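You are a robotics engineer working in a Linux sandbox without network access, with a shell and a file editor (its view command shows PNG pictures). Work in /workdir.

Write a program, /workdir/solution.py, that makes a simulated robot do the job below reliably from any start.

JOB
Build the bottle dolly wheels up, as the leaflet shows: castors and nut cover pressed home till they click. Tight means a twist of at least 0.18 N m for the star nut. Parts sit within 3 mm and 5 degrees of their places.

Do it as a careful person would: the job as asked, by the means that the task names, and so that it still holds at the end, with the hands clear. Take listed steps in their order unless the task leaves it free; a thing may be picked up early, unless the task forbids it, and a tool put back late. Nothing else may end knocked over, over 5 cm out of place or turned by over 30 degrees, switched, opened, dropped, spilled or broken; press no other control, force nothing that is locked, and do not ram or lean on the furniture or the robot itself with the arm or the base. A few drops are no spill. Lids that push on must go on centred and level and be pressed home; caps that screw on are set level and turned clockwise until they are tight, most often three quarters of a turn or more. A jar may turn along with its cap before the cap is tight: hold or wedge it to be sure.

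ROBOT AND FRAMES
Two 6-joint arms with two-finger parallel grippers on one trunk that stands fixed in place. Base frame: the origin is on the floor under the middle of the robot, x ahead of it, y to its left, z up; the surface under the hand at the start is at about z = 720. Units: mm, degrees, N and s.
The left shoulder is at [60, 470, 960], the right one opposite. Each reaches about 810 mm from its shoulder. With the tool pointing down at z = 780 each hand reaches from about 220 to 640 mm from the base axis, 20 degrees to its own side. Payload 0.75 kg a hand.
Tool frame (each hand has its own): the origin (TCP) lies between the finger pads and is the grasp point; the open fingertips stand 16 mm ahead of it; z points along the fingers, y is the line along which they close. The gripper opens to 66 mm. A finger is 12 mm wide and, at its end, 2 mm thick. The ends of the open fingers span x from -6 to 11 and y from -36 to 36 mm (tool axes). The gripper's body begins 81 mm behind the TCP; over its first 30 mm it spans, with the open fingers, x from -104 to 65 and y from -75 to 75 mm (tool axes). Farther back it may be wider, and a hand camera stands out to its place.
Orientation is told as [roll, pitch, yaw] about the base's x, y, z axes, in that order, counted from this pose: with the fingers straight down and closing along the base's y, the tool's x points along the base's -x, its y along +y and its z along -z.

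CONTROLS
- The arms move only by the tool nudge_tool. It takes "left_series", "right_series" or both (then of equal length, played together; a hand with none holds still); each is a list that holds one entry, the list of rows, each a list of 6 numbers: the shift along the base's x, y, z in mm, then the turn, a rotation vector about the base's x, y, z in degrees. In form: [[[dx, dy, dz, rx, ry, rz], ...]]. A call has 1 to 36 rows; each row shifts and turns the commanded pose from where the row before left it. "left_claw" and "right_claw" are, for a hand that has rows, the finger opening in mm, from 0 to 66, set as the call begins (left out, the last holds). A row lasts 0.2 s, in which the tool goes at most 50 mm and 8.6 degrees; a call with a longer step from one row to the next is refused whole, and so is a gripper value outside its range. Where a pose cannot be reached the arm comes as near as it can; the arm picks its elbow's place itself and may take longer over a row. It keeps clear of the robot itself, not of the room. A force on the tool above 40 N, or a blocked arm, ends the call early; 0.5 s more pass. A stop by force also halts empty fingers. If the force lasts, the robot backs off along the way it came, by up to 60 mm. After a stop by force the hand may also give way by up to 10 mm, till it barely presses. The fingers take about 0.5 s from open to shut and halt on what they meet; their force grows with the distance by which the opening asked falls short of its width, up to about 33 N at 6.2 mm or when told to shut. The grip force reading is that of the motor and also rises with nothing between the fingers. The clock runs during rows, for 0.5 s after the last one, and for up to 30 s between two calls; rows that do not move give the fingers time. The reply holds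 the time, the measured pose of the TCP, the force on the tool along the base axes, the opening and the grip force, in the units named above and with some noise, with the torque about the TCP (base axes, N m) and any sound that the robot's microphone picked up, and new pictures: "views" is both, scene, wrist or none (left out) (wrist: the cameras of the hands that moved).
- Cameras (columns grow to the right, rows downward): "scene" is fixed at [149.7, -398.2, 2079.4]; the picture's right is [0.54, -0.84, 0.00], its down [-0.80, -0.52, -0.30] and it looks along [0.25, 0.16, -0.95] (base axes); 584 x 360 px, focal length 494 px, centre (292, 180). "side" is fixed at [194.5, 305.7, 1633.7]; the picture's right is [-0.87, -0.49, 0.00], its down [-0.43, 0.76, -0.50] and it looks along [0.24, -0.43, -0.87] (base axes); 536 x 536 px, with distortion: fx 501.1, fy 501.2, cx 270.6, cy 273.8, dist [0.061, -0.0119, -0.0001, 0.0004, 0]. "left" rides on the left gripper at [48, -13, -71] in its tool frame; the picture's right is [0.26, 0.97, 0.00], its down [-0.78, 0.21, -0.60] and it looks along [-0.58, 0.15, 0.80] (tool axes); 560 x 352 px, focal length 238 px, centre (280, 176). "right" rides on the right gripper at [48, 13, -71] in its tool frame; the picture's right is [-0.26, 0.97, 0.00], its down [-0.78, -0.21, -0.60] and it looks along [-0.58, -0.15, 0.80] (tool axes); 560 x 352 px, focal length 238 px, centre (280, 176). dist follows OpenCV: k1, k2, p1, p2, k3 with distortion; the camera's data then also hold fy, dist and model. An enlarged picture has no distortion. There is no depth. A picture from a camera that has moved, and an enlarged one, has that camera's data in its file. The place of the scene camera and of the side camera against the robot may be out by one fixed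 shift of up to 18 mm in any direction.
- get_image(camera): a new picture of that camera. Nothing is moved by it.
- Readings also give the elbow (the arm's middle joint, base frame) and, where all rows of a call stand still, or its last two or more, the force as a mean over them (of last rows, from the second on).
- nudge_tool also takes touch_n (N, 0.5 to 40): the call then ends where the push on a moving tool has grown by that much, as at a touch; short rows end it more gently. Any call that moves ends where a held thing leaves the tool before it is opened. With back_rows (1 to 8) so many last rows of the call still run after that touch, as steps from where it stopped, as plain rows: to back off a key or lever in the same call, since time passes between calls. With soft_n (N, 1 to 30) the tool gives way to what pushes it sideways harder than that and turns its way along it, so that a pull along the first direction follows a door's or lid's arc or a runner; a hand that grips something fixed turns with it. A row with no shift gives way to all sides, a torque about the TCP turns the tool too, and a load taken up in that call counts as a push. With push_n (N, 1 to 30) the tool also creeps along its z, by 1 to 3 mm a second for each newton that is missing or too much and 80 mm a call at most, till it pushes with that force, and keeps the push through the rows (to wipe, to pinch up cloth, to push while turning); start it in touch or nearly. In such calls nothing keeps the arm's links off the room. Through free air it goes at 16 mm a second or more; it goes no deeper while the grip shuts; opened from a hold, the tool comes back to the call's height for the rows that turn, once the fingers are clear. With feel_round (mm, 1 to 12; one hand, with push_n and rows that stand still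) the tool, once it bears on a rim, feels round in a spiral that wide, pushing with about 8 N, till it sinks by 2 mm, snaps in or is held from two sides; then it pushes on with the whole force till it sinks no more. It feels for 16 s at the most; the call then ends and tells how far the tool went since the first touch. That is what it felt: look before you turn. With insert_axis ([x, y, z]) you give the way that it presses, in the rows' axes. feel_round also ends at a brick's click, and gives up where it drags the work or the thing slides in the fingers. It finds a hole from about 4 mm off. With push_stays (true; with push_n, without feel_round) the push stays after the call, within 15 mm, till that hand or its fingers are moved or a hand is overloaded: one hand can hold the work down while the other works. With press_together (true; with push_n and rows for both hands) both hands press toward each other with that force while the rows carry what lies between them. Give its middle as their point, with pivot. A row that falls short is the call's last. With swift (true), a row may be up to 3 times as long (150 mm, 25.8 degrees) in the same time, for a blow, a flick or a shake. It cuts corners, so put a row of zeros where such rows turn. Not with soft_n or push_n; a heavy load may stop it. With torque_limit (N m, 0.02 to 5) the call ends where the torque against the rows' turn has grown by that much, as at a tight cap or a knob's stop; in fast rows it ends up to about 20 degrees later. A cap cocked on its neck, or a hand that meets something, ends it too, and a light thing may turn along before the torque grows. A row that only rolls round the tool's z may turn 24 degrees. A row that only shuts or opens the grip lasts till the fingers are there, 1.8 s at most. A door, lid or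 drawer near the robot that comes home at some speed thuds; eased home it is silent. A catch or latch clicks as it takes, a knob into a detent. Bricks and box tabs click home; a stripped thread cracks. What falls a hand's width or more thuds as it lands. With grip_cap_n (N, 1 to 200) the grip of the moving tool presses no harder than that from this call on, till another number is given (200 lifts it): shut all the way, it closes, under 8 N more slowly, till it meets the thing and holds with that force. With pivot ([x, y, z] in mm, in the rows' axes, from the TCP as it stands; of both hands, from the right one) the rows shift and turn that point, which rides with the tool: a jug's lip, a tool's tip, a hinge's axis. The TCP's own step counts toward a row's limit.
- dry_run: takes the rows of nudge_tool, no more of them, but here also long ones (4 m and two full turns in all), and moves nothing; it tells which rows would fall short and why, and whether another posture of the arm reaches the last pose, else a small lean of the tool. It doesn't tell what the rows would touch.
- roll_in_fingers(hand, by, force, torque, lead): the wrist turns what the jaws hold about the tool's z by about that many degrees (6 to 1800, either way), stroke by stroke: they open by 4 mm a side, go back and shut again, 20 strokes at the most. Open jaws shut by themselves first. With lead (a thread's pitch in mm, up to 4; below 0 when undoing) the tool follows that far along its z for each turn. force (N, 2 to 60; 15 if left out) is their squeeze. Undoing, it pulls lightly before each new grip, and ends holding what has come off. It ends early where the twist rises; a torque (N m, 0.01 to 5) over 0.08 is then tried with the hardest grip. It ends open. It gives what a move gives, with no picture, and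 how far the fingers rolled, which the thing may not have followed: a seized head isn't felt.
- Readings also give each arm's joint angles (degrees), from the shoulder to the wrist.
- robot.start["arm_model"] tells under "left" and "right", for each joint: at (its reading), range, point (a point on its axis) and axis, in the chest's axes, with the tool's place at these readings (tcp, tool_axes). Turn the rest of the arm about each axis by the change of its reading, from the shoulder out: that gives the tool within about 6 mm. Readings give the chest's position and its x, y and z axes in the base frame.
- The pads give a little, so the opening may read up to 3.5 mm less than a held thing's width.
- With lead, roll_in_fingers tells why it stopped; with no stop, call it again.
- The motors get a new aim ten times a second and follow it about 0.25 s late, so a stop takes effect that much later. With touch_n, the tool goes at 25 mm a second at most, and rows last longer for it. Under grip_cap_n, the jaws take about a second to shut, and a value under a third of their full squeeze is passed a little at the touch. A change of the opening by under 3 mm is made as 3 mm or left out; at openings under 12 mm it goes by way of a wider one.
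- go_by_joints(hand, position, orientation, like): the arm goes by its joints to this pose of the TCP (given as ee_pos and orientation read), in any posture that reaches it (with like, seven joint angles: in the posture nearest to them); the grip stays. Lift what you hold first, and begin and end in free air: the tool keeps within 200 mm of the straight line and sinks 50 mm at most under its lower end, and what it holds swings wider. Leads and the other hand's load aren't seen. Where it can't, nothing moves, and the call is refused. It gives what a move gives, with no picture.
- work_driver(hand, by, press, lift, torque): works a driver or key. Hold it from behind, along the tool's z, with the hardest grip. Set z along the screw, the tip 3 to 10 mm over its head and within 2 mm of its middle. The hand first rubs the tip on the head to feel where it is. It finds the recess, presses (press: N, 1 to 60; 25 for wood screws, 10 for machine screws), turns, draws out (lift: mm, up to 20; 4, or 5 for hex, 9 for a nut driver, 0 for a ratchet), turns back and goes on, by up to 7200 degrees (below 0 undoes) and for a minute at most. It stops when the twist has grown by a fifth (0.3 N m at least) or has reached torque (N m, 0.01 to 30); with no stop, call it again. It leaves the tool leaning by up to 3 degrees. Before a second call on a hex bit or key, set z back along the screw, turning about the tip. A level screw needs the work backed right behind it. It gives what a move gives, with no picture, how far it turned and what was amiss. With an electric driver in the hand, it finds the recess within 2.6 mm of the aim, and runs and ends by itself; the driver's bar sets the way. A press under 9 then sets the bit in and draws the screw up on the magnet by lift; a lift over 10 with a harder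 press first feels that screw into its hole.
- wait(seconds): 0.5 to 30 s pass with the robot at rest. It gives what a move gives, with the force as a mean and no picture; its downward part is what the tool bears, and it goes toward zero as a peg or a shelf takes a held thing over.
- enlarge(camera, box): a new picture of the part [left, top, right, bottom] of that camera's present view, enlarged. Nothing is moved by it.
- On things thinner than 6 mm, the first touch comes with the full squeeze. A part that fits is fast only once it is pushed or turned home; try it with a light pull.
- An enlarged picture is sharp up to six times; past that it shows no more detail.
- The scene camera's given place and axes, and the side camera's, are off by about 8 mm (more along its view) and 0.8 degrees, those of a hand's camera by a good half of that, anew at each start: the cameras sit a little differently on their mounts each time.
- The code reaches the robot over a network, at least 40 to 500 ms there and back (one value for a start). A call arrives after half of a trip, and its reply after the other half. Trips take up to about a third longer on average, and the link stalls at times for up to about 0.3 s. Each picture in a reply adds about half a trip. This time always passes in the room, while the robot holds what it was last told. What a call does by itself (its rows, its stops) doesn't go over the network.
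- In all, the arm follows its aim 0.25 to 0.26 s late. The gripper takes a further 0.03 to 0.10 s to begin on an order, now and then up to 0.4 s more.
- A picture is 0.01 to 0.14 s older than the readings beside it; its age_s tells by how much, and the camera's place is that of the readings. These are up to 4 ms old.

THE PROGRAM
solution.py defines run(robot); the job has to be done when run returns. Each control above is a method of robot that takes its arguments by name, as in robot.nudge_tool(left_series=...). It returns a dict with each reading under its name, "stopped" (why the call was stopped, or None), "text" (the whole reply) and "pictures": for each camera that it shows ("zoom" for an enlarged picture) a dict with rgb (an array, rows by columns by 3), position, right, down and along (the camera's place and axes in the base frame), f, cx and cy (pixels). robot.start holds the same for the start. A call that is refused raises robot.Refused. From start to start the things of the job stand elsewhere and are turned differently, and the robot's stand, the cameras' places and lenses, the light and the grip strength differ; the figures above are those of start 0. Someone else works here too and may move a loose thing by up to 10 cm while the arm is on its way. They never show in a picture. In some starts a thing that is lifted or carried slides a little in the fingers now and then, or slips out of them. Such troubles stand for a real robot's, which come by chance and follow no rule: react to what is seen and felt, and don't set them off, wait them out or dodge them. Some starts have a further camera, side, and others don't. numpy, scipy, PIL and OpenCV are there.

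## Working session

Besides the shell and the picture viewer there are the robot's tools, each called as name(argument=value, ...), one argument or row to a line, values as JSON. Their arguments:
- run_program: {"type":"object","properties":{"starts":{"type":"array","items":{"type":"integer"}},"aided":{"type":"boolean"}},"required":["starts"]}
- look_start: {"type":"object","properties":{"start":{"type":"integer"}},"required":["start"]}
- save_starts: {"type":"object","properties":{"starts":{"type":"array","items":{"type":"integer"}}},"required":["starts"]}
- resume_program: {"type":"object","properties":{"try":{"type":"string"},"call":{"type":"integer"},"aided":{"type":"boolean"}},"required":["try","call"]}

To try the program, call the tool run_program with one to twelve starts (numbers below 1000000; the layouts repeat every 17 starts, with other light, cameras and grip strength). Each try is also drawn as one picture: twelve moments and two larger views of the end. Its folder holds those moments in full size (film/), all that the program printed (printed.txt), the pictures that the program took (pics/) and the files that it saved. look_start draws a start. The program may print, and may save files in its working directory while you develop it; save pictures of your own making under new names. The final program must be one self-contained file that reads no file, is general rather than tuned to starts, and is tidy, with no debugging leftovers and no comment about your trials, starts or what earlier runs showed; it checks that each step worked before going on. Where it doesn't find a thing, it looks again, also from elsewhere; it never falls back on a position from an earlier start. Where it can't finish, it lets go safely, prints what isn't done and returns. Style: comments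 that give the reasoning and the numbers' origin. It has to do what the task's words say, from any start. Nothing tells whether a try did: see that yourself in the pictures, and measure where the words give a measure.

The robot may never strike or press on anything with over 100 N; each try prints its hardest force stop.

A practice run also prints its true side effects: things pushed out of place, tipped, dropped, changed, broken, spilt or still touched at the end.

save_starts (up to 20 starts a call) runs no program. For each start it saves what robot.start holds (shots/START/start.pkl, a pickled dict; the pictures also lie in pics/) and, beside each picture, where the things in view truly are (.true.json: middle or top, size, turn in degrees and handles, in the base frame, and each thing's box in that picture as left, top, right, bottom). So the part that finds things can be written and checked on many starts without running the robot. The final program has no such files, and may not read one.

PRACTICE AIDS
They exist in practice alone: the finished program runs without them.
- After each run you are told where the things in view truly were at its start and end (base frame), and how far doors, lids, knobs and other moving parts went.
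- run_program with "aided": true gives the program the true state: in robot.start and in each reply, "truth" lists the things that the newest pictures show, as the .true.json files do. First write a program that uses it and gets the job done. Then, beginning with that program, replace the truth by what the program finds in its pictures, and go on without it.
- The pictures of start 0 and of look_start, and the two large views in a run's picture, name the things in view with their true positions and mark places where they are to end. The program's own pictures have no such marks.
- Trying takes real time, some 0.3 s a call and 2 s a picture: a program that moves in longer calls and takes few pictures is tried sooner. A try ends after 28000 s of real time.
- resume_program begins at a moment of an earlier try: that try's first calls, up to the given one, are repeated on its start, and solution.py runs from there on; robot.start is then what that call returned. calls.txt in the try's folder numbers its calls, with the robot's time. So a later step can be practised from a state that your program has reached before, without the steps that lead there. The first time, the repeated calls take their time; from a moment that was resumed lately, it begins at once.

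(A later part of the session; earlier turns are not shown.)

```bash
cd /workdir && cat src/a_geom.py src/b_shape.py src/c_parts.py
```

```text
import copy
import functools
import itertools
import re

import cv2
import numpy as np
from scipy.optimize import least_squares
from scipy.spatial import ConvexHull, cKDTree
from scipy.spatial.transform import Rotation

# ---------------------------------------------------------------------------------------------
# Geometry. Poses are 4 x 4 matrices, lengths mm, angles degrees.
# ---------------------------------------------------------------------------------------------

UP = np.array([0.0, 0.0, 1.0])
DOWN_AXES = np.diag([-1.0, 1.0, -1.0])  # the tool's axes at orientation [0, 0, 0]


def unit(v):
    v = np.asarray(v, float)
    return v / np.maximum(np.linalg.norm(v, axis=-1, keepdims=True), 1e-12)


def rot(vector):
    return Rotation.from_rotvec(np.asarray(vector, float), degrees=True).as_matrix()


def rotvec(matrix):
    return Rotation.from_matrix(matrix).as_rotvec(degrees=True)


def about(axis, angle):
    """Rotation about the x, y or z axis (0, 1, 2); the angle may be an array."""
    angle = np.radians(np.asarray(angle, float))
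    i, j = (axis + 1) % 3, (axis + 2) % 3
    m = np.zeros(angle.shape + (3, 3))
    m[..., axis, axis] = 1
    m[..., i, i] = m[..., j, j] = np.cos(angle)
    m[..., j, i] = np.sin(angle)
    m[..., i, j] = -np.sin(angle)
    return m


def rx(angle):
    return about(0, angle)


def ry(angle):
    return about(1, angle)


def rz(angle):
    return about(2, angle)


def pose(position=(0, 0, 0), axes=None):
    position = np.asarray(position, float)
    axes = np.eye(3) if axes is None else np.asarray(axes)
    t = np.zeros(np.broadcast_shapes(position.shape[:-1], axes.shape[:-2]) + (4, 4))
    t[..., :3, :3], t[..., :3, 3], t[..., 3, 3] = axes, position, 1
    return t


def inv(t):
    back = np.swapaxes(t[..., :3, :3], -1, -2)
    return pose(-(back @ t[..., :3, 3:])[..., 0], back)


def place(t, points):
    return np.asarray(points, float) @ t[:3, :3].T + t[:3, 3]


def shifted(t, shift):
    return pose(shift) @ t


def turned(t, vector, centre):
    """The pose t, turned by a rotation vector about a point."""
    return pose(centre, rot(vector)) @ pose(-np.asarray(centre, float)) @ t


def heading(v):
    return np.degrees(np.arctan2(v[..., 1], v[..., 0]))


def wrap(angle, period=360.0):
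    return (angle + period / 2) % period - period / 2


def angle_between(a, b):
    return np.degrees(np.arccos(np.clip(np.sum(unit(a) * unit(b), -1), -1, 1)))


def swing(a, b):
    """The smallest rotation vector that takes direction a to direction b."""
    return unit(np.cross(a, b)) * angle_between(a, b)


def nearest_turn(where, like, repeats):
    """A pose turned about its own z, by whole steps of so many to a turn (0: by any amount), to
    come nearest to another."""
    turn = heading((where[:3, :3].T @ like[:3, :3])[:, 0])
    return where @ pose(axes=rz(turn - wrap(turn, 360 / repeats) if repeats else turn))


def circle(radius, centre=(0, 0), start=0.0, end=360.0, step=10.0):
    a = np.radians(np.linspace(start, end, int(np.ceil(abs(end - start) / step)) + 1))
    return np.stack([np.cos(a), np.sin(a)], 1) * radius + centre


def prism(outline, low, high):
    return np.vstack([np.c_[outline, np.full(len(outline), float(z))] for z in (low, high)])


def lathe(profile, centre=(0, 0), step=10.0):
    """Corners of a body of revolution about z from its (radius, height) pairs."""
    return np.vstack([prism(circle(r, centre, step=step)[:-1], z, z) for r, z in profile])


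def box(x, y, z):
    return np.array(list(itertools.product(x, y, z)), float)


# ---------------------------------------------------------------------------------------------
# Shapes: unions of convex solids, with samples along the edges that a picture can show.
# ---------------------------------------------------------------------------------------------

PAINTS = ('yellow', 'blue', 'brown', 'wood', 'dark', 'tyre', 'grey')


class Shape:
    """A part's model. Each solid is (corners, colour); each hole is the (centre, radius, normal)
    of a round rim in one of its faces, or up to 2 mm under it."""

    def __init__(self, solids, holes=(), spacing=1.5, crispness=1.0):
        self.crispness = crispness  # how much better than most shapes' its edges show
        self.corners, self.planes, self.colours, self._sketches = [], [], [], {}
        edges, skin = [], []
        for corners, colour in solids:
            hull = ConvexHull(np.unique(np.round(corners, 6), axis=0))
            self.corners.append(hull.points[hull.vertices])
            self.planes.append(np.unique(np.round(hull.equations, 5), axis=0))
            self.colours.append(colour)
            edges += self._hull_edges(hull)
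            skin.append(self._hull_skin(hull, 2 * spacing))
        for centre, radius, normal in holes:
            normal = np.array(normal, float)
            axes = rot(swing(UP, normal)) if normal[2] > -0.99 else rx(180)
            rim = np.c_[circle(radius), np.zeros(37)] @ axes.T + centre
            edges += [(a, b, normal, normal, True) for a, b in zip(rim, rim[1:])]
        self._sample_edges(edges, spacing)
        self.skin, self.skin_normals = (np.vstack(c) for c in zip(*skin))
        self.skin_colours = np.repeat(self.colours, [len(s[0]) for s in skin])
        outer = self.depth(self.skin + 0.2 * self.skin_normals) < 0
        self.skin, self.skin_normals = self.skin[outer], self.skin_normals[outer]
        self.skin_colours = self.skin_colours[outer]
        every = np.vstack(self.corners)
        self.hull = every[ConvexHull(every).vertices]
        self.centre = (every.min(0) + every.max(0)) / 2
        self.radius = np.linalg.norm(every - self.centre, axis=1).max()

    @staticmethod
    def _hull_edges(hull):
        """Edges as (end, end, normal, normal, sharp). A soft edge shows only as an outline."""
        found = []
        for face, others in enumerate(hull.neighbors):
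            for opposite, other in enumerate(others):
                n1, n2 = hull.equations[face, :3], hull.equations[other, :3]
                if other > face and n1 @ n2 < 0.9999:
                    a, b = hull.points[np.delete(hull.simplices[face], opposite)]
                    found.append((a, b, n1, n2, n1 @ n2 < 0.8))
        return found

    @staticmethod
    def _hull_skin(hull, spacing):
        """Points spread evenly over the surface, with their normals."""
        a, b, c = np.moveaxis(hull.points[hull.simplices], 1, 0)
        area = np.cumsum(np.linalg.norm(np.cross(b - a, c - a), axis=1) / 2)
        k = np.arange(int(area[-1] / spacing ** 2) + 1) + 0.5
        face = np.searchsorted(area, k / len(k) * area[-1])
        u, v = np.sqrt(k * 0.7548776662 % 1)[:, None], (k * 0.5698402910 % 1)[:, None]
        return a[face] * (1 - u) + (b[face] * (1 - v) + c[face] * v) * u, hull.equations[face, :3]

    def _sample_edges(self, edges, spacing):
        a, b, n1, n2, sharp = (np.array(c) for c in zip(*edges))
        length = np.linalg.norm(b - a, axis=1)
        count = np.maximum(1, np.round(length / spacing).astype(int))
        e = np.repeat(np.arange(len(a)), count)
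        part = np.concatenate([(np.arange(n) + 0.5) / n for n in count])[:, None]
        points = a[e] + (b - a)[e] * part
        # Drop what is buried, and seams where two solids are flush: there, material fills half
        # of a small ring round the edge.
        across = np.cross(unit(b - a), n1)[e]
        ring = circle(0.3, start=15, end=345, step=30)
        rim = (n1 == n2).all(1)[e]
        surface = points + n1[e] * (rim * np.clip(self.depth(points), 0, 2))[:, None]
        filled = sum(self.depth(surface + u * n1[e] + v * across) > 0 for u, v in ring)
        keep = (filled < len(ring)) & ~(sharp[e] & (filled == len(ring) // 2) & ~rim)
        e = e[keep]
        self.points, self.surface, self.tangents = points[keep], surface[keep], unit(b - a)[e]
        self.normals, self.sharp = np.stack([n1[e], n2[e]]), sharp[e]
        self.lengths = (length / count)[e]

    def depth(self, points, least=-4.0):
        """How far each point lies inside the shape; below 0, down to least, about how far outside."""
        depth = np.full(len(points), least)
        for corners, planes in zip(self.corners, self.planes):
            near = np.maximum(corners.min(0) - points, points - corners.max(0)).max(1) < -least
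            depth[near] = np.maximum(depth[near], -(points[near] @ planes[:, :3].T + planes[:, 3]).max(1))
        return depth

    def distance(self, points, limit):
        """About how far outside the nearest of the points is, if that is less than limit."""
        points = points[np.linalg.norm(points - self.centre, axis=1) < self.radius + max(limit, 0)]
        for corners, planes in zip(self.corners, self.planes) if len(points) else ():
            near = points[np.maximum(corners.min(0) - points, points - corners.max(0)).max(1) < limit]
            limit = (near @ planes[:, :3].T + planes[:, 3]).max(1).min(initial=limit)
        return limit

    def hides(self, eye, points, swell=-0.15):
        """Whether the shape, grown by swell, lies between the eye and each point."""
        hidden = np.zeros(len(points), bool)
        rays = eye - points
        for corners, planes in zip(self.corners, self.planes):
            middle = corners.mean(0)
            size = np.linalg.norm(corners - middle, axis=1).max() + max(swell, 0)
            off = np.linalg.norm(np.cross(middle - points, unit(rays)), axis=1)
            near = np.flatnonzero(~hidden & (off < size))
            height = points[near] @ planes[:, :3].T + planes[:, 3] - swell
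            slope = rays[near] @ planes[:, :3].T
            cut = -height / np.where(np.abs(slope) < 1e-9, 1e-9, slope)
            enters = np.where(slope < -1e-9, cut, 0).max(1, initial=0)
            leaves = np.where(slope >= -1e-9, cut, 1).min(1, initial=1)
            hidden[near] = enters < leaves
        return hidden

    def visible_edges(self, eye):
        front = np.sum(self.normals * unit(eye - self.points), 2) > 0.02
        seen = np.flatnonzero(np.where(self.sharp, front.any(0), front[0] != front[1]))
        return seen[~self.hides(eye, self.surface[seen])]

    def visible_skin(self, eye):
        seen = np.flatnonzero(np.sum(self.skin_normals * unit(eye - self.skin), 1) > 0.25)
        return seen[~self.hides(eye, self.skin[seen])]

    def sketch(self, eye):
        """A few edge and skin samples that show from about this direction, with the skin samples'
        paints and weights. They are kept, since a search asks for the same directions again."""
        key = tuple(np.round(unit(eye - self.centre) * 6).astype(int))
        if key not in self._sketches:
            eye = self.centre + unit(key) * np.linalg.norm(eye - self.centre)
            edges, skin = self.visible_edges(eye), self.visible_skin(eye)
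            groups = [skin[self.skin_colours[skin] == paint] for paint in PAINTS]
            groups = [thinned(g, min(24, int(2 * len(g) ** 0.5))) for g in groups]
            paints = np.repeat(np.arange(len(PAINTS)), [len(g) for g in groups])
            self._sketches[key] = (thinned(edges, 90), np.concatenate(groups), paints,
                                   np.full(len(paints), 1 / max(len(paints), 1)))
        return self._sketches[key]


def thinned(items, count):
    return items[np.linspace(0, len(items) - 1, min(count, len(items))).astype(int)]


# ---------------------------------------------------------------------------------------------
# The parts, with dimensions measured from close pictures. Each has its origin at the bottom, on
# its axis, and z up as it sits in the finished dolly.
# ---------------------------------------------------------------------------------------------

TABLE = 720.0  # as the task gives it; the calibration measures heights from here
TRAY_FLOOR = 4.0
ARM_RADIUS, SOCKET_X, DOLLY_RADIUS = 88.4, 49.0, 152.4
DECK = 27.0  # the height of the hub's boss and of the mounted arms
STEM, AXLE = 18.0, np.array([10.0, 0.0, 52.0])  # of a castor


def hub_solids():
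    rim, half_slot = 62.0, 15.7
    solids = [lathe([(rim, 0), (rim, 5.2)], step=6), lathe([(16.9, 5.2), (16.9, 26.8)]),
              lathe([(6.5, 26.8), (6.5, 49.4), (5.6, 51)], step=15)]
    corner = np.degrees(np.arcsin(half_slot / rim))
    wedge = np.vstack([circle(rim, start=corner, end=72 - corner, step=6),
                       circle(half_slot / np.sin(np.radians(36)), start=36, end=36)])
    for k in range(5):
        solids += [prism(wedge, 5.2, 26.6) @ rz(72 * k).T,
                   lathe([(3.95, 5.2), (3.95, 23.3), (3.3, 24.6)], (42.2, 0), step=20) @ rz(72 * k).T]
    return [(s, 'grey') for s in solids], []


def arm_solids():
    outline = np.vstack([circle(15.3, (SOCKET_X, 0), -90, 90), [(-64.4, 15.3), (-64.4, -15.3)]])
    return ([(prism(outline, 5.2, DECK), 'blue'), (lathe([(15.3, 0), (15.3, 5.2)], (SOCKET_X, 0)), 'blue')],
            [((-46.2, 0, DECK), 4.5, UP), ((SOCKET_X, 0, DECK - 1.4), 5.6, UP)])


def plate_solids():
    return ([(lathe([(52, 0), (52, 4)], step=6), 'grey'), (lathe([(18.7, 4), (18.7, 15)]), 'grey')],
            [((0, 0, 15), 7.2, UP)])


def nut_solids():
    point = np.array([(0, 0), (14.9, 8.6), (22.3, 2), (22.3, -2), (14.9, -8.6)])
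    solids = [lathe([(23, 0), (23, 2)]), lathe([(6.5, 14.5), (6.5, 21)], step=15)]
    solids += [prism(point, 2, 14.5) @ rz(60 * k).T for k in range(6)]
    return [(s, 'dark') for s in solids], []


def cover_solids():
    return [(lathe([(14, 0), (14, 8.8), (13.8, 9.5), (13.2, 10)]), 'yellow')], []


def castor_solids():
    """The wheel trails towards +x and its axle lies along y."""
    axle = AXLE[::2]
    ear = np.vstack([circle(10.5, (7.8, 49.3), 0, 180, 15), [(-12, 25), (13.6, 25)]])
    tread = [(16.9 + 3.1 * np.cos(a), side * (6 + 3.1 * np.sin(a)))
             for a in np.radians([0, 22, 45, 68, 90]) for side in (1, -1)]
    sideways = [(prism(ear, 11.1, 13.8), 'dark'), (prism(ear, -11.1, -13.8), 'dark'),
                (lathe(tread, axle), 'tyre'), (lathe([(13.5, -9.5), (13.5, 9.5)], axle), 'yellow'),
                (lathe([(3, -14.8), (3, 14.8)], axle, 30), 'steel')]
    solids = [(corners @ rx(90).T, paint) for corners, paint in sideways]
    return solids + [(lathe([(4.3, 0), (5.5, 1.5), (5.5, STEM)], step=20), 'steel'),
                     (lathe([(13, STEM), (13, 23.6)], step=15), 'steel'),
                     (box((-12, 13.6), (-11.1, 11.1), (25, 27.7)), 'dark')], []


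def tray_solids():
    solids = [box((-155.5, 155.5), (-103.5, 103.5), (0, TRAY_FLOOR))]
    for side in (1, -1):
        solids += [box((side * 155.5, side * 153.5), (-103.5, 103.5), (TRAY_FLOOR, 11)),
                   box((-153.5, 153.5), (side * 103.5, side * 101.5), (TRAY_FLOOR, 11))]
    return [(s, 'brown') for s in solids], []


def rack_solids():
    """The tray that also holds the block with the castors' holes."""
    holes = [(34.7, -62), (34.7, 0), (34.7, 62), (106.5, -31), (106.5, 31)]
    return (tray_solids()[0] + [(box((9.4, 134.4), (-97.3, 97.3), (TRAY_FLOOR, 24)), 'wood')],
            [((x, y, 24), 6, UP) for x, y in holes])


class Kind:
    """A kind of thing: its model, how often it repeats in a turn about z (0: it is round), and
    its usual and its rare stances, each as groups of (turns, height of what it stands on)."""

    def __init__(self, name, model, spacing, repeats, usual, rare=(), crispness=1.0):
        self.name, self.model, self.repeats = name, model, repeats
        self.shape = Shape(*model, spacing, crispness)
        self.usual, self.rare = ([pose([0, 0, TABLE + floor - (self.shape.hull @ r[2]).min()], r)
                                  for turns, floor in groups for r in turns] for groups in (usual, rare))

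    def nearest_twin(self, where, like):
        """Of the poses that look the same as this one, the one nearest to another."""
        return nearest_turn(where, like, self.repeats)


def yawed(step, leans=(np.eye(3),), span=360):
    return [rz(a) @ lean for a in np.arange(0, span, step) for lean in leans]


LEVEL = [np.eye(3)]
LYING = yawed(15, [ry(tilt) @ rz(roll) for tilt in (70, 90, 110) for roll in range(0, 360, 30)])
HUB = Kind('hub', hub_solids(), 1.5, 5, [(yawed(8, span=72), 0)])
# A loose arm slopes by nearly 3 degrees, since its round end stands on the socket's boss.
ARM = Kind('arm', arm_solids(), 1.5, 1, [(yawed(6, [ry(-2.6)]), 3)],
           [(yawed(6, [rx(90), rx(-90), rx(180)]), 2), (yawed(6), 20), (yawed(6, [ry(12), ry(-14)]), 0)], 1.15)
PLATE = Kind('clamp plate', plate_solids(), 1.5, 0, [(LEVEL, 4)], [(LEVEL, 26), (yawed(30, [rx(12)]), 2)])
NUT = Kind('star nut', nut_solids(), 1.0, 6, [(yawed(12, span=60), 4)],
           [(yawed(12, span=60), 28), (yawed(30, [rx(158), rx(90)]), 2)])
COVER = Kind('nut cover', cover_solids(), 1.0, 0, [(LEVEL, 4)], [(LEVEL, 28), (yawed(20, [rx(90)], 180), 2)])
CASTOR = Kind('castor', castor_solids(), 1.0, 1, [(yawed(15), 6), (LYING, 2)], [(LYING, 24)], 1.12)
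WHEEL, FORK = (Shape([solid for solid in CASTOR.model[0] if solid[1] in paints], spacing=1.0)
               for paints in (('tyre', 'yellow'), ('dark',)))
TRAY = Kind('arm tray', tray_solids(), 4.0, 2, [(yawed(4, span=180), 0)])
RACK = Kind('castor tray', rack_solids(), 4.0, 1, [(yawed(4), 0)], crispness=0.9)


def assembly(members):
    """The kind of thing that (kind, pose) pairs make together."""
    solids = [(place(at, corners), paint) for kind, at in members for corners, paint in kind.model[0]]
    holes = [(place(at, centre), radius, at[:3, :3] @ normal)
             for kind, at in members for centre, radius, normal in kind.model[1]]
    return Kind('dolly', (solids, holes), 2.0, 1, [(yawed(3), 0)])


# The gripper in its tool frame, from the task's figures and from pictures of it. A finger is a
# wedge whose inner face, at y = 0, leans outward behind the pad.
FINGER_CORNERS = np.vstack([box((-6, 6), (0, 2), (16,)), box((-11, 12), (0, 9), (-2,)),
                            box((-22, 25), (3, 24), (-40,)), box((-28, 33), (4, 27), (-52, -66)),
                            box((-24, 28), (4, 27), (-80,))])
FINGERS = [Shape([(FINGER_CORNERS * [1, side, 1], 'dark')], spacing=2.5) for side in (1, -1)]
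PALM = Shape([(box((-37, 37), (-79, 79), (-108, -78)), 'dark'),    # the fingers' rail
              (box((-40, 40), (-32, 32), (-235, -108)), 'dark'),   # the wrist
              (box((-113, -40), (-29, 29), (-153, -106)), 'dark'),  # the bracket behind
              (box((37, 69), (-26, 26), (-97, -70)), 'dark')],     # the camera
             spacing=6.0)
FOREARM = Shape([(box((-40, 40), (-40, 40), (-330, 30)), 'dark')], spacing=10.0)
# The deck that the arms stand on reaches out over the table's edge. The size of their feet and
# columns is that which dry runs keep clear.
ROBOT_DECK = Shape([(box((-260, 188), (-610, 610), (780, 836)), 'dark')]
                   + [(box((60 - half, 60 + half), (y - half, y + half), (836, top)), 'dark')
                      for y in (-470, 470) for half, top in ((106, 912), (72, 975))], spacing=60.0)
# The leaflet is an A3 card that leans back by 27 degrees; a somewhat steeper wall stands for it.
WALL_LEAN = 20.0
WALL = Shape([(box((0, 200), (-330, 330), (-100, 330)) @ ry(WALL_LEAN).T, 'white')], spacing=60.0)
```

```bash
cd /workdir && cat src/e_hand.py src/f_bench.py
```

```text
# ---------------------------------------------------------------------------------------------
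# The arms. Link lengths and joint ranges are those of robot.start["arm_model"].
# ---------------------------------------------------------------------------------------------

SHOULDERS = {'left': np.array([60.0, 470.0, 960.0]), 'right': np.array([60.0, -470.0, 960.0])}
LENSES = {'left': np.array([48.1, -12.7, -71.0]), 'right': np.array([48.1, 12.7, -71.0])}  # in the tool's frame
UPPER_ARM, FOREARM_LENGTH, HAND_LENGTH = np.array([60.0, 0.0, 300.0]), 300.0, 199.7
# The ranges less a margin, which also keeps the elbow and the wrist from standing straight.
LOWEST, HIGHEST = np.array([-120, -45, 26, -150, 14, -171]), np.array([120, 67, 150, 150, 120, 171])
# How far each joint trails its aim because of friction, as measured in free air.
PLAY = np.array([0.22, 0.6, 0.45, 0.14, 0.12, 0.3])
STIFFNESS = np.array([60, 265, 227, 10, 37, 10])  # N m per radian


class Setback(Exception):
    """A step did not work; it may be worth another attempt."""


class NoGrip(Setback):
    """A hand cannot get at a thing as it lies."""


class Lost(Setback):
    """A thing has left the fingers, or is not to be seen near its last place."""

    def __init__(self, thing):
        super().__init__(f'lost track of the {thing.kind.name}')
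        self.thing = thing


def forearm(side, q):
    """The forearm's pose, with its origin at the wrist."""
    upper = rz(q[..., 0]) @ ry(q[..., 1])
    lower = upper @ ry(q[..., 2])
    return pose(SHOULDERS[side] + upper @ UPPER_ARM + lower[..., 2] * FOREARM_LENGTH, lower)


def forward(side, q):
    wrist = pose(axes=rz(q[..., 3]) @ ry(q[..., 4]) @ rz(q[..., 5]))
    return forearm(side, q) @ wrist @ pose([0, 0, HAND_LENGTH])


def inverse(side, t):
    """The joint angles, elbow up and wrist bent down, for tool poses. Where a pose is too far,
    the elbow comes out straight, which is outside its range."""
    w = t[..., :3, 3] - t[..., :3, 2] * HAND_LENGTH - SHOULDERS[side]
    upper, kink = np.linalg.norm(UPPER_ARM), np.arctan2(UPPER_ARM[0], UPPER_ARM[2])
    cosine = (np.sum(w * w, -1) - upper ** 2 - FOREARM_LENGTH ** 2) / (2 * upper * FOREARM_LENGTH)
    bend = np.arccos(np.clip(cosine, -1, 1))
    pitch = (np.arctan2(np.hypot(w[..., 0], w[..., 1]), w[..., 2])
             - np.arctan2(FOREARM_LENGTH * np.sin(bend), upper + FOREARM_LENGTH * np.cos(bend)))
    a, b, c = heading(w), np.degrees(pitch - kink), np.degrees(bend + kink)
    m = np.swapaxes(rz(a) @ ry(b + c), -1, -2) @ t[..., :3, :3]
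    return np.stack([a, b, c, heading(m[..., 2]), np.degrees(np.arccos(np.clip(m[..., 2, 2], -1, 1))),
                     heading(m[..., 2, :] * [-1, 1, 1])], -1)


def sag(q):
    """How far its own weight bends the shoulder and the elbow, as measured in free air."""
    upper, lower = np.sin(np.radians([q[1] + 11, q[1] + q[2]]))
    return np.array([0, 0.9 * upper + 0.42 * lower, 0.47 * lower, 0, 0, 0])


def bend(side, q, force):
    """How far beyond a posture the joints must aim for the tool to push with a force there."""
    levers = (forward(side, q + 0.01 * np.eye(6)) - forward(side, q))[:, :3, 3] / np.radians(0.01)
    return np.degrees(levers @ force / 1000 / STIFFNESS)


def strain(q):
    """A cost for postures near the ends of the joints' ranges; infinite beyond them."""
    room = np.minimum(q - LOWEST, HIGHEST - q) / [10, 8, 16, 30, 20, 12]
    return np.where((room > 0).all(-1), np.sum(np.clip(1 - room, 0, 1) ** 2, -1), np.inf)


class Hand:
    """One arm. q is what its joints read; the true angles are q + offsets, and base is a
    shift that makes it agree with the other arm. aim is the posture that its motors were last
    given, from which the next rows are counted."""

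    def __init__(self, robot, side):
        self.robot, self.side = robot, side
        self.offsets, self.base, self.calibrated = np.zeros(6), np.zeros(3), False
        # The thing in the fingers, its pose in the tool's frame and its width between them; the
        # sort of grip, and the one that was meant.
        self.load, self.hold, self.girth, self.grips, self.meant = None, None, 0.0, None, None
        self.clicked = False  # whether a click was heard since it last reached for a thing
        # The readings and the camera's data tell the tool's place up to 1.2 mm apart, by a fixed bias.
        self.lens, self.bias = dict(robot.start['pictures'][side]), np.zeros(3)
        self.take(robot.start)
        self.bias = camera_pose(self.lens)[:3, 3] - place(self.tool, LENSES[side])
        self.take(robot.start)
        self.mount = self.given_mount = inv(self.tool) @ camera_pose(self.lens)
        self.aim, self.opening = self.q - sag(self.q), self.width

    def take(self, reply):
        """Takes over the readings of a reply."""
        axes = Rotation.from_euler('xyz', reply[self.side + '_orientation'], degrees=True).as_matrix()
        self.read(pose(reply[self.side + '_ee_pos'] + self.bias, axes @ DOWN_AXES))
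        self.width = reply[self.side + '_grip_width']
        self.force = np.array(reply[self.side + '_wrist_force'])
        self.moment = np.array(reply[self.side + '_moment'])
        self.stopped = reply.get('stopped')
        self.clicked |= bool(re.search('heard:.*(snap|click)', reply.get('text', '')))

    def read(self, tool):
        self.q = inverse(self.side, tool)
        if self.load:
            self.load.pose = self.tool @ self.hold

    @property
    def tool(self):
        return self.tool_at(self.q)

    def tool_at(self, q):
        return shifted(forward(self.side, q + self.offsets), self.base)

    def joints(self, tool):
        return inverse(self.side, shifted(tool, -self.base)) - self.offsets

    def strain(self, tool):
        q = self.joints(tool)
        return np.where(q[..., 2] + self.offsets[2] > 22, strain(q), np.inf)

    def play(self, aims, rest=0, opening=None, **options):
        """Sends the motors through these aims, then holds still for some rows. Returns whether
        all rows ran."""
        poses = forward(self.side, np.array([self.aim, *aims]))
        rows = [np.round(offset(b, a, np.zeros(3)), 4).tolist() for a, b in zip(poses, poses[1:])]
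        rows += [[0.0] * 6] * rest
        if opening is not None:
            self.opening = options[self.side + '_claw'] = float(np.clip(opening, 0, 66))
        for first in range(0, len(rows), 36):
            self.take(self.robot.nudge_tool(**{self.side + '_series': [rows[first:first + 36]]}, **options))
            if self.stopped:  # the robot then aims at where the hand is
                self.aim = self.q
                return False
        self.aim = np.array([self.aim, *aims])[-1]
        return True

    def in_rows(self, aims, pace):
        """These aims with as many more between them as keep the rows within pace mm, and within
        the 8.6 degrees that a row may turn."""
        rows = [self.aim]
        for aim in aims:
            last = rows[-1]
            for count in itertools.count(1):
                part = np.linspace(last, aim, count + 1)
                poses = forward(self.side, part)
                turns = Rotation.from_matrix(poses[1:, :3, :3] @ np.swapaxes(poses[:-1, :3, :3], 1, 2))
                if (np.linalg.norm(np.diff(poses[:, :3, 3], axis=0), axis=1).max() <= pace
                        and np.degrees(turns.magnitude().max()) <= min(8.4, 2 + pace / 3)):
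                    break
            rows += list(part[1:])
        return rows[1:]

    def follow(self, path, pace=45.0, rest=0, opening=None):
        """Goes through these postures in free air, aiming off by each joint's sag and play."""
        aims, last, lead = [], self.q, np.clip((self.aim + sag(self.q) - self.q) / PLAY, -1, 1)
        for q in path:
            lead = np.clip(lead + (q - last) / 0.15, -1, 1)
            aims.append(q - sag(q) + lead * PLAY)
            last = q
        self.check(self.play(self.in_rows(aims, pace), rest, opening))
        # In free air the true aim is near the reading, even where the robot could not follow a row.
        self.aim = np.clip(self.aim, *(self.q - sag(self.q) + side * (3 * PLAY + 0.5) for side in (-1, 1)))

    def check(self, completed):
        if self.load and self.width < self.girth - 6:
            thing, self.load = self.load, None
            self.grip(self.girth + 16)
            raise Lost(thing)
        if not completed:
            raise Setback(f'the {self.side} hand was stopped: {self.stopped}')

    def straight(self, tool, step=25.0):
        """The postures along a straight line from here to a pose."""
        change = offset(tool, self.tool, np.zeros(3))
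        count = int(max(np.linalg.norm(change[:3]) / step, np.linalg.norm(change[3:]) / 7)) + 1
        return [self.joints(moved(self.tool, change * k / count, np.zeros(3))) for k in range(1, count + 1)]

    def shift(self, *steps, pace=8.0, rest=1, **options):
        """Shifts the aim without turning it. Against something, each mm gives about a newton."""
        poses, at = [], forward(self.side, self.aim)
        for step in steps:
            count = int(np.linalg.norm(step) / pace) + 1
            poses += [shifted(at, np.multiply(step, k / count)) for k in range(1, count + 1)]
            at = poses[-1]
        return self.play(inverse(self.side, np.array(poses)), rest, **options)

    def relax(self):
        """Aims at where the hand is, so that it neither pushes nor jumps when it lets go."""
        self.play(self.in_rows([self.q - sag(self.q)], 8.0), 1)

    def press(self, tools, push, pace=6.0, **options):
        """Goes through poses at which something holds the tool up, pushing down with a force.
        Aiming the tool deeper would also tilt it, as the shoulder gives more than the wrist; so
        each joint aims ahead by its own share."""
        aims = [q - sag(q) + bend(self.side, q, -push * UP) for q in self.joints(np.array(tools))]
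        return self.play(self.in_rows(aims, pace), 2, **options)

    def axes_of_approach(self, tool, way):
        """Sideways, outward from the shoulder, and way itself, bent a little if that spares
        the elbow from dragging."""
        outward = unit(forearm(self.side, self.joints(tool))[:3, 3] - SHOULDERS[self.side])
        if abs(way @ outward) < 0.1:
            way = unit(way - outward * (way @ outward))
        return np.array([unit(np.cross(outward, way)), unit(outward - way * (way @ outward)), way])

    def run_up(self, aim, axes):
        """Backs straight off and comes up to an aim. The swerve leaves the waist and the elbow free of
        tension, and the straight part takes up the shoulder's play."""
        stops = [shifted(aim, np.dot([swerve, swerve, -back], axes))
                 for back, swerve in ((22, -5), (22, -5), (16, 1.5), (12, 1.5), (8, 0), (4, 0), (0, 0))]
        here = forward(self.side, self.aim)
        clear = shifted(here, -axes[2] * np.clip(12 - axes[2] @ (aim - here)[:3, 3], 0, 12))
        aims = inverse(self.side, np.array([clear] + stops))
        self.check(self.play([*self.in_rows(aims[:2], 25.0), *aims[2:]]))

    def line_up(self, tool, way, distance, point=(0, 0, 0), within=0.5):
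        """Gets ready to move a point of the tool into this pose, along way, from a distance.
        Returns the step that then remains.

        Friction lets the hand stop some mm off, and swallows small corrections or even reverses
        them. But the same run-up gives the same miss; so the hand repeats its run-up, aiming off
        by the last miss."""
        axes = self.axes_of_approach(tool, way)
        start = shifted(tool, -axes[2] * distance)
        goal = self.joints(start)
        lead = np.clip((goal - self.joints(shifted(start, -8 * axes[2]))) / PLAY, -1, 1) * PLAY
        aim, gain = forward(self.side, goal - sag(goal) + lead), 1.0
        for attempt in range(8):
            self.run_up(aim, axes)
            miss = offset(start, self.tool, point)
            if attempt < 2 and np.linalg.norm(miss[3:]) > 0.9:  # turns go in steps of over half a degree
                aim = moved(aim, miss, point)
            elif np.all(np.abs(axes[:2] @ miss[:3]) < np.array([1, 1.8]) * within * (1 + attempt / 6)):
                break
            else:  # run-ups scatter by 0.4 mm, so later misses count for less
                aim, gain = shifted(aim, gain * miss[:3]), max(0.4, 0.6 * gain)
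        if abs(axes[2] @ miss[:3]) < 1.5:  # what was learnt here also serves the next moves
            self.aim = self.aim + 0.7 * (self.q - sag(self.q) + lead - self.aim)
        return axes[2] * (axes[2] @ offset(tool, self.tool, point)[:3])

    def grip(self, opening):
        self.play([], 1, opening)

    def squared(self, hold):
        """The pads draw a part into their middle and square it to them."""
        point = self.meant[:3, 3]
        return moved(hold, offset(inv(self.meant), hold, point) * [0, 1, 0, 1, 0, 1], point)

    def fingers(self, tool=None, opening=None):
        tool, opening = self.tool if tool is None else tool, self.width if opening is None else opening
        return [(finger, tool @ pose([0, side * opening / 2, 0])) for finger, side in zip(FINGERS, (1, -1))]

    def body(self, q):
        return [(PALM, self.tool_at(q)), (FOREARM, shifted(forearm(self.side, q + self.offsets), self.base))]

    def picture(self, points):
        """A picture from this hand's camera, enlarged about these points. Its data tell the
        present pose."""
        data = enlarged(self.robot, self.side, self.lens, self.tool @ self.mount, points)
        self.read(camera_pose(data) @ inv(self.given_mount))
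        return Picture(data, self.tool @ self.mount, self.fingers())


def enlarged(robot, name, lens, camera, points):
    """The part of a camera's view that holds these points. Enlarged pictures are free of
    distortion and stay sharp up to six times."""
    size, v = np.array(lens['rgb'].shape[1::-1], float), place(inv(camera), points)
    pixels = np.clip(v[:, :2] / np.maximum(v[:, 2:], 5) * lens['f'] + [lens['cx'], lens['cy']], 0, size)
    half = size / 2 * np.clip(np.max(np.ptp(pixels, axis=0) / size), 1 / 6, 1)
    middle = np.clip((pixels.min(0) + pixels.max(0)) / 2, half, size - half)
    reply = robot.enlarge(camera=name, box=np.r_[middle - half, middle + half].round(1).tolist())
    return dict(reply['pictures']['zoom'], white=lens.get('white'))


# ---------------------------------------------------------------------------------------------
# The bench: what is known to be where, and moving the hands among it.
# ---------------------------------------------------------------------------------------------

PARKED = {'left': np.array([40.0, -25, 115, 0, 80, 0]), 'right': np.array([-40.0, -25, 115, 0, 80, 0])}
ROOM = 20.0  # kept free in travel, where the hand lags and cuts corners


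class Thing:
    def __init__(self, kind, where):
        self.kind, self.shape, self.pose = kind, kind.shape, where
        self.source = where  # from where it was last picked up
        self.stray = False  # whether it has fallen or been moved, and may lie in the way
        self.failed = []  # grips that did not work on it

    @property
    def centre(self):
        return place(self.pose, self.shape.centre)

    @property
    def tilt(self):
        return angle_between(self.pose[:3, 2], UP)

    @property
    def at_rest(self):
        """The pose, levelled if the thing can only stand on the table."""
        if self.kind in (TRAY, RACK, HUB) or self.kind.name == 'dolly':
            return pose([*self.pose[:2, 3], TABLE], rz(heading(self.pose[:3, 0])))
        return self.pose

    def surround(self, reach):
        """Points that span the thing and this much round it."""
        corners = box((-reach, reach), (-reach, reach), (0,))
        return (place(self.pose, self.shape.hull)[:, None] + corners).reshape(-1, 3)


def cheapest(costs, count):
    """The indices of the lowest costs, without infinite ones."""
    return np.argsort(costs, None)[:min(count, np.isfinite(costs).sum())]


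def travel_time(a, b):
    """Roughly, in seconds: the wrist turns by 42 degrees a second, the big joints by 25."""
    return np.max(np.abs(a - b) / [25, 25, 30, 42, 42, 42], -1)


class Bench:
    def __init__(self, robot):
        self.robot = robot
        self.left, self.right = Hand(robot, 'left'), Hand(robot, 'right')
        self.things = []
        self.wall, self.first_x = None, None  # the leaflet's pose, and how far off the hub was found
        # Until the parts are known, the hands keep above the tallest: a castor in its block.
        self.floor = TABLE + 78

    def other(self, hand):
        return self.left if hand is self.right else self.right

    def all(self, kind):
        return [thing for thing in self.things if thing.kind is kind]

    def obstacles(self, hand, ignore=()):
        other = self.other(hand)
        fixed = [(ROBOT_DECK, pose())] + ([] if self.wall is None else [(WALL, self.wall)])
        return ([(t.shape, t.pose) for t in self.things if t is not hand.load and t not in ignore]
                + fixed + other.fingers() + other.body(other.q))

    def gap(self, parts, obstacles, limit=ROOM):
        """The least distance of these (shape, pose) pairs from the table and the obstacles."""
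        points = np.vstack([place(where, shape.skin) for shape, where in parts])
        limit = min(limit, points[:, 2].min() - self.floor)
        for shape, where in obstacles:
            if any(np.linalg.norm(place(at, part.centre) - place(where, shape.centre))
                   < part.radius + shape.radius + limit for part, at in parts):
                limit = shape.distance(place(inv(where), points), limit)
        return limit

    def room(self, hand, q, opening=None, ignore=(), loaded=True):
        tool = hand.tool_at(q)
        parts = hand.fingers(tool, opening) + hand.body(q)
        if loaded and hand.load:
            parts.append((hand.load.shape, tool @ hand.hold))
        return self.gap(parts, self.obstacles(hand, ignore))

    def passes(self, hand, stops, opening, room):
        """Whether the way through these postures has so much room, except near its tight ends."""
        path = np.vstack([np.linspace(a, b, int(travel_time(a, b) * 10) + 2)[1:] for a, b in zip(stops, stops[1:])])
        tips = hand.tool_at(path)[:, :3, 3]
        needed = np.full(len(path), room - 0.1)
        for end in (stops[0], stops[-1]):
            away = np.linalg.norm(tips - hand.tool_at(end)[:3, 3], axis=1)
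            needed = np.minimum(needed, self.room(hand, end, opening) - 2 + away * room / 100)
        return all(self.room(hand, q, opening) >= least for q, least in zip(path, needed))

    def detours(self, hand, goal):
        def raised(q, height, ahead=0):
            tool = hand.tool_at(q)
            inward = unit((SHOULDERS[hand.side] - tool[:3, 3]) * [1, 1, 0])
            ways = [shifted(tool, height * (UP + share * inward) + [ahead, 0, 0]) for share in (0, 0.3, 0.7)]
            return [hand.joints(way) for way in ways if np.isfinite(hand.strain(way))][:1]

        yield []
        for height, ahead in ((30, 0), (70, 0), (30, 40), (130, 0), (90, 70), (200, 0)):
            up, down = raised(hand.q, height, ahead), raised(goal, height, ahead)
            yield from (up, down, up + down)
        yield raised(hand.q, 100) + [PARKED[hand.side]] + raised(goal, 100)

    def go(self, hand, goal, rest=0, opening=None):
        """Takes a hand to a posture by the shortest way that is free; slowly, if it is tight."""
        widest = max(hand.width, opening or 0)
        for room, pace in ((ROOM, 45), (ROOM / 3, 15)):
            for stops in self.detours(hand, goal):
                if self.passes(hand, [hand.q, *stops, goal], widest, room):
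                    return hand.follow([*stops, goal], pace, rest, opening)
        raise Setback(f'the {hand.side} hand has no free way')

    def park(self, *hands):
        for hand in hands:
            if travel_time(hand.q, PARKED[hand.side]) > 0.2:
                self.go(hand, PARKED[hand.side])
```

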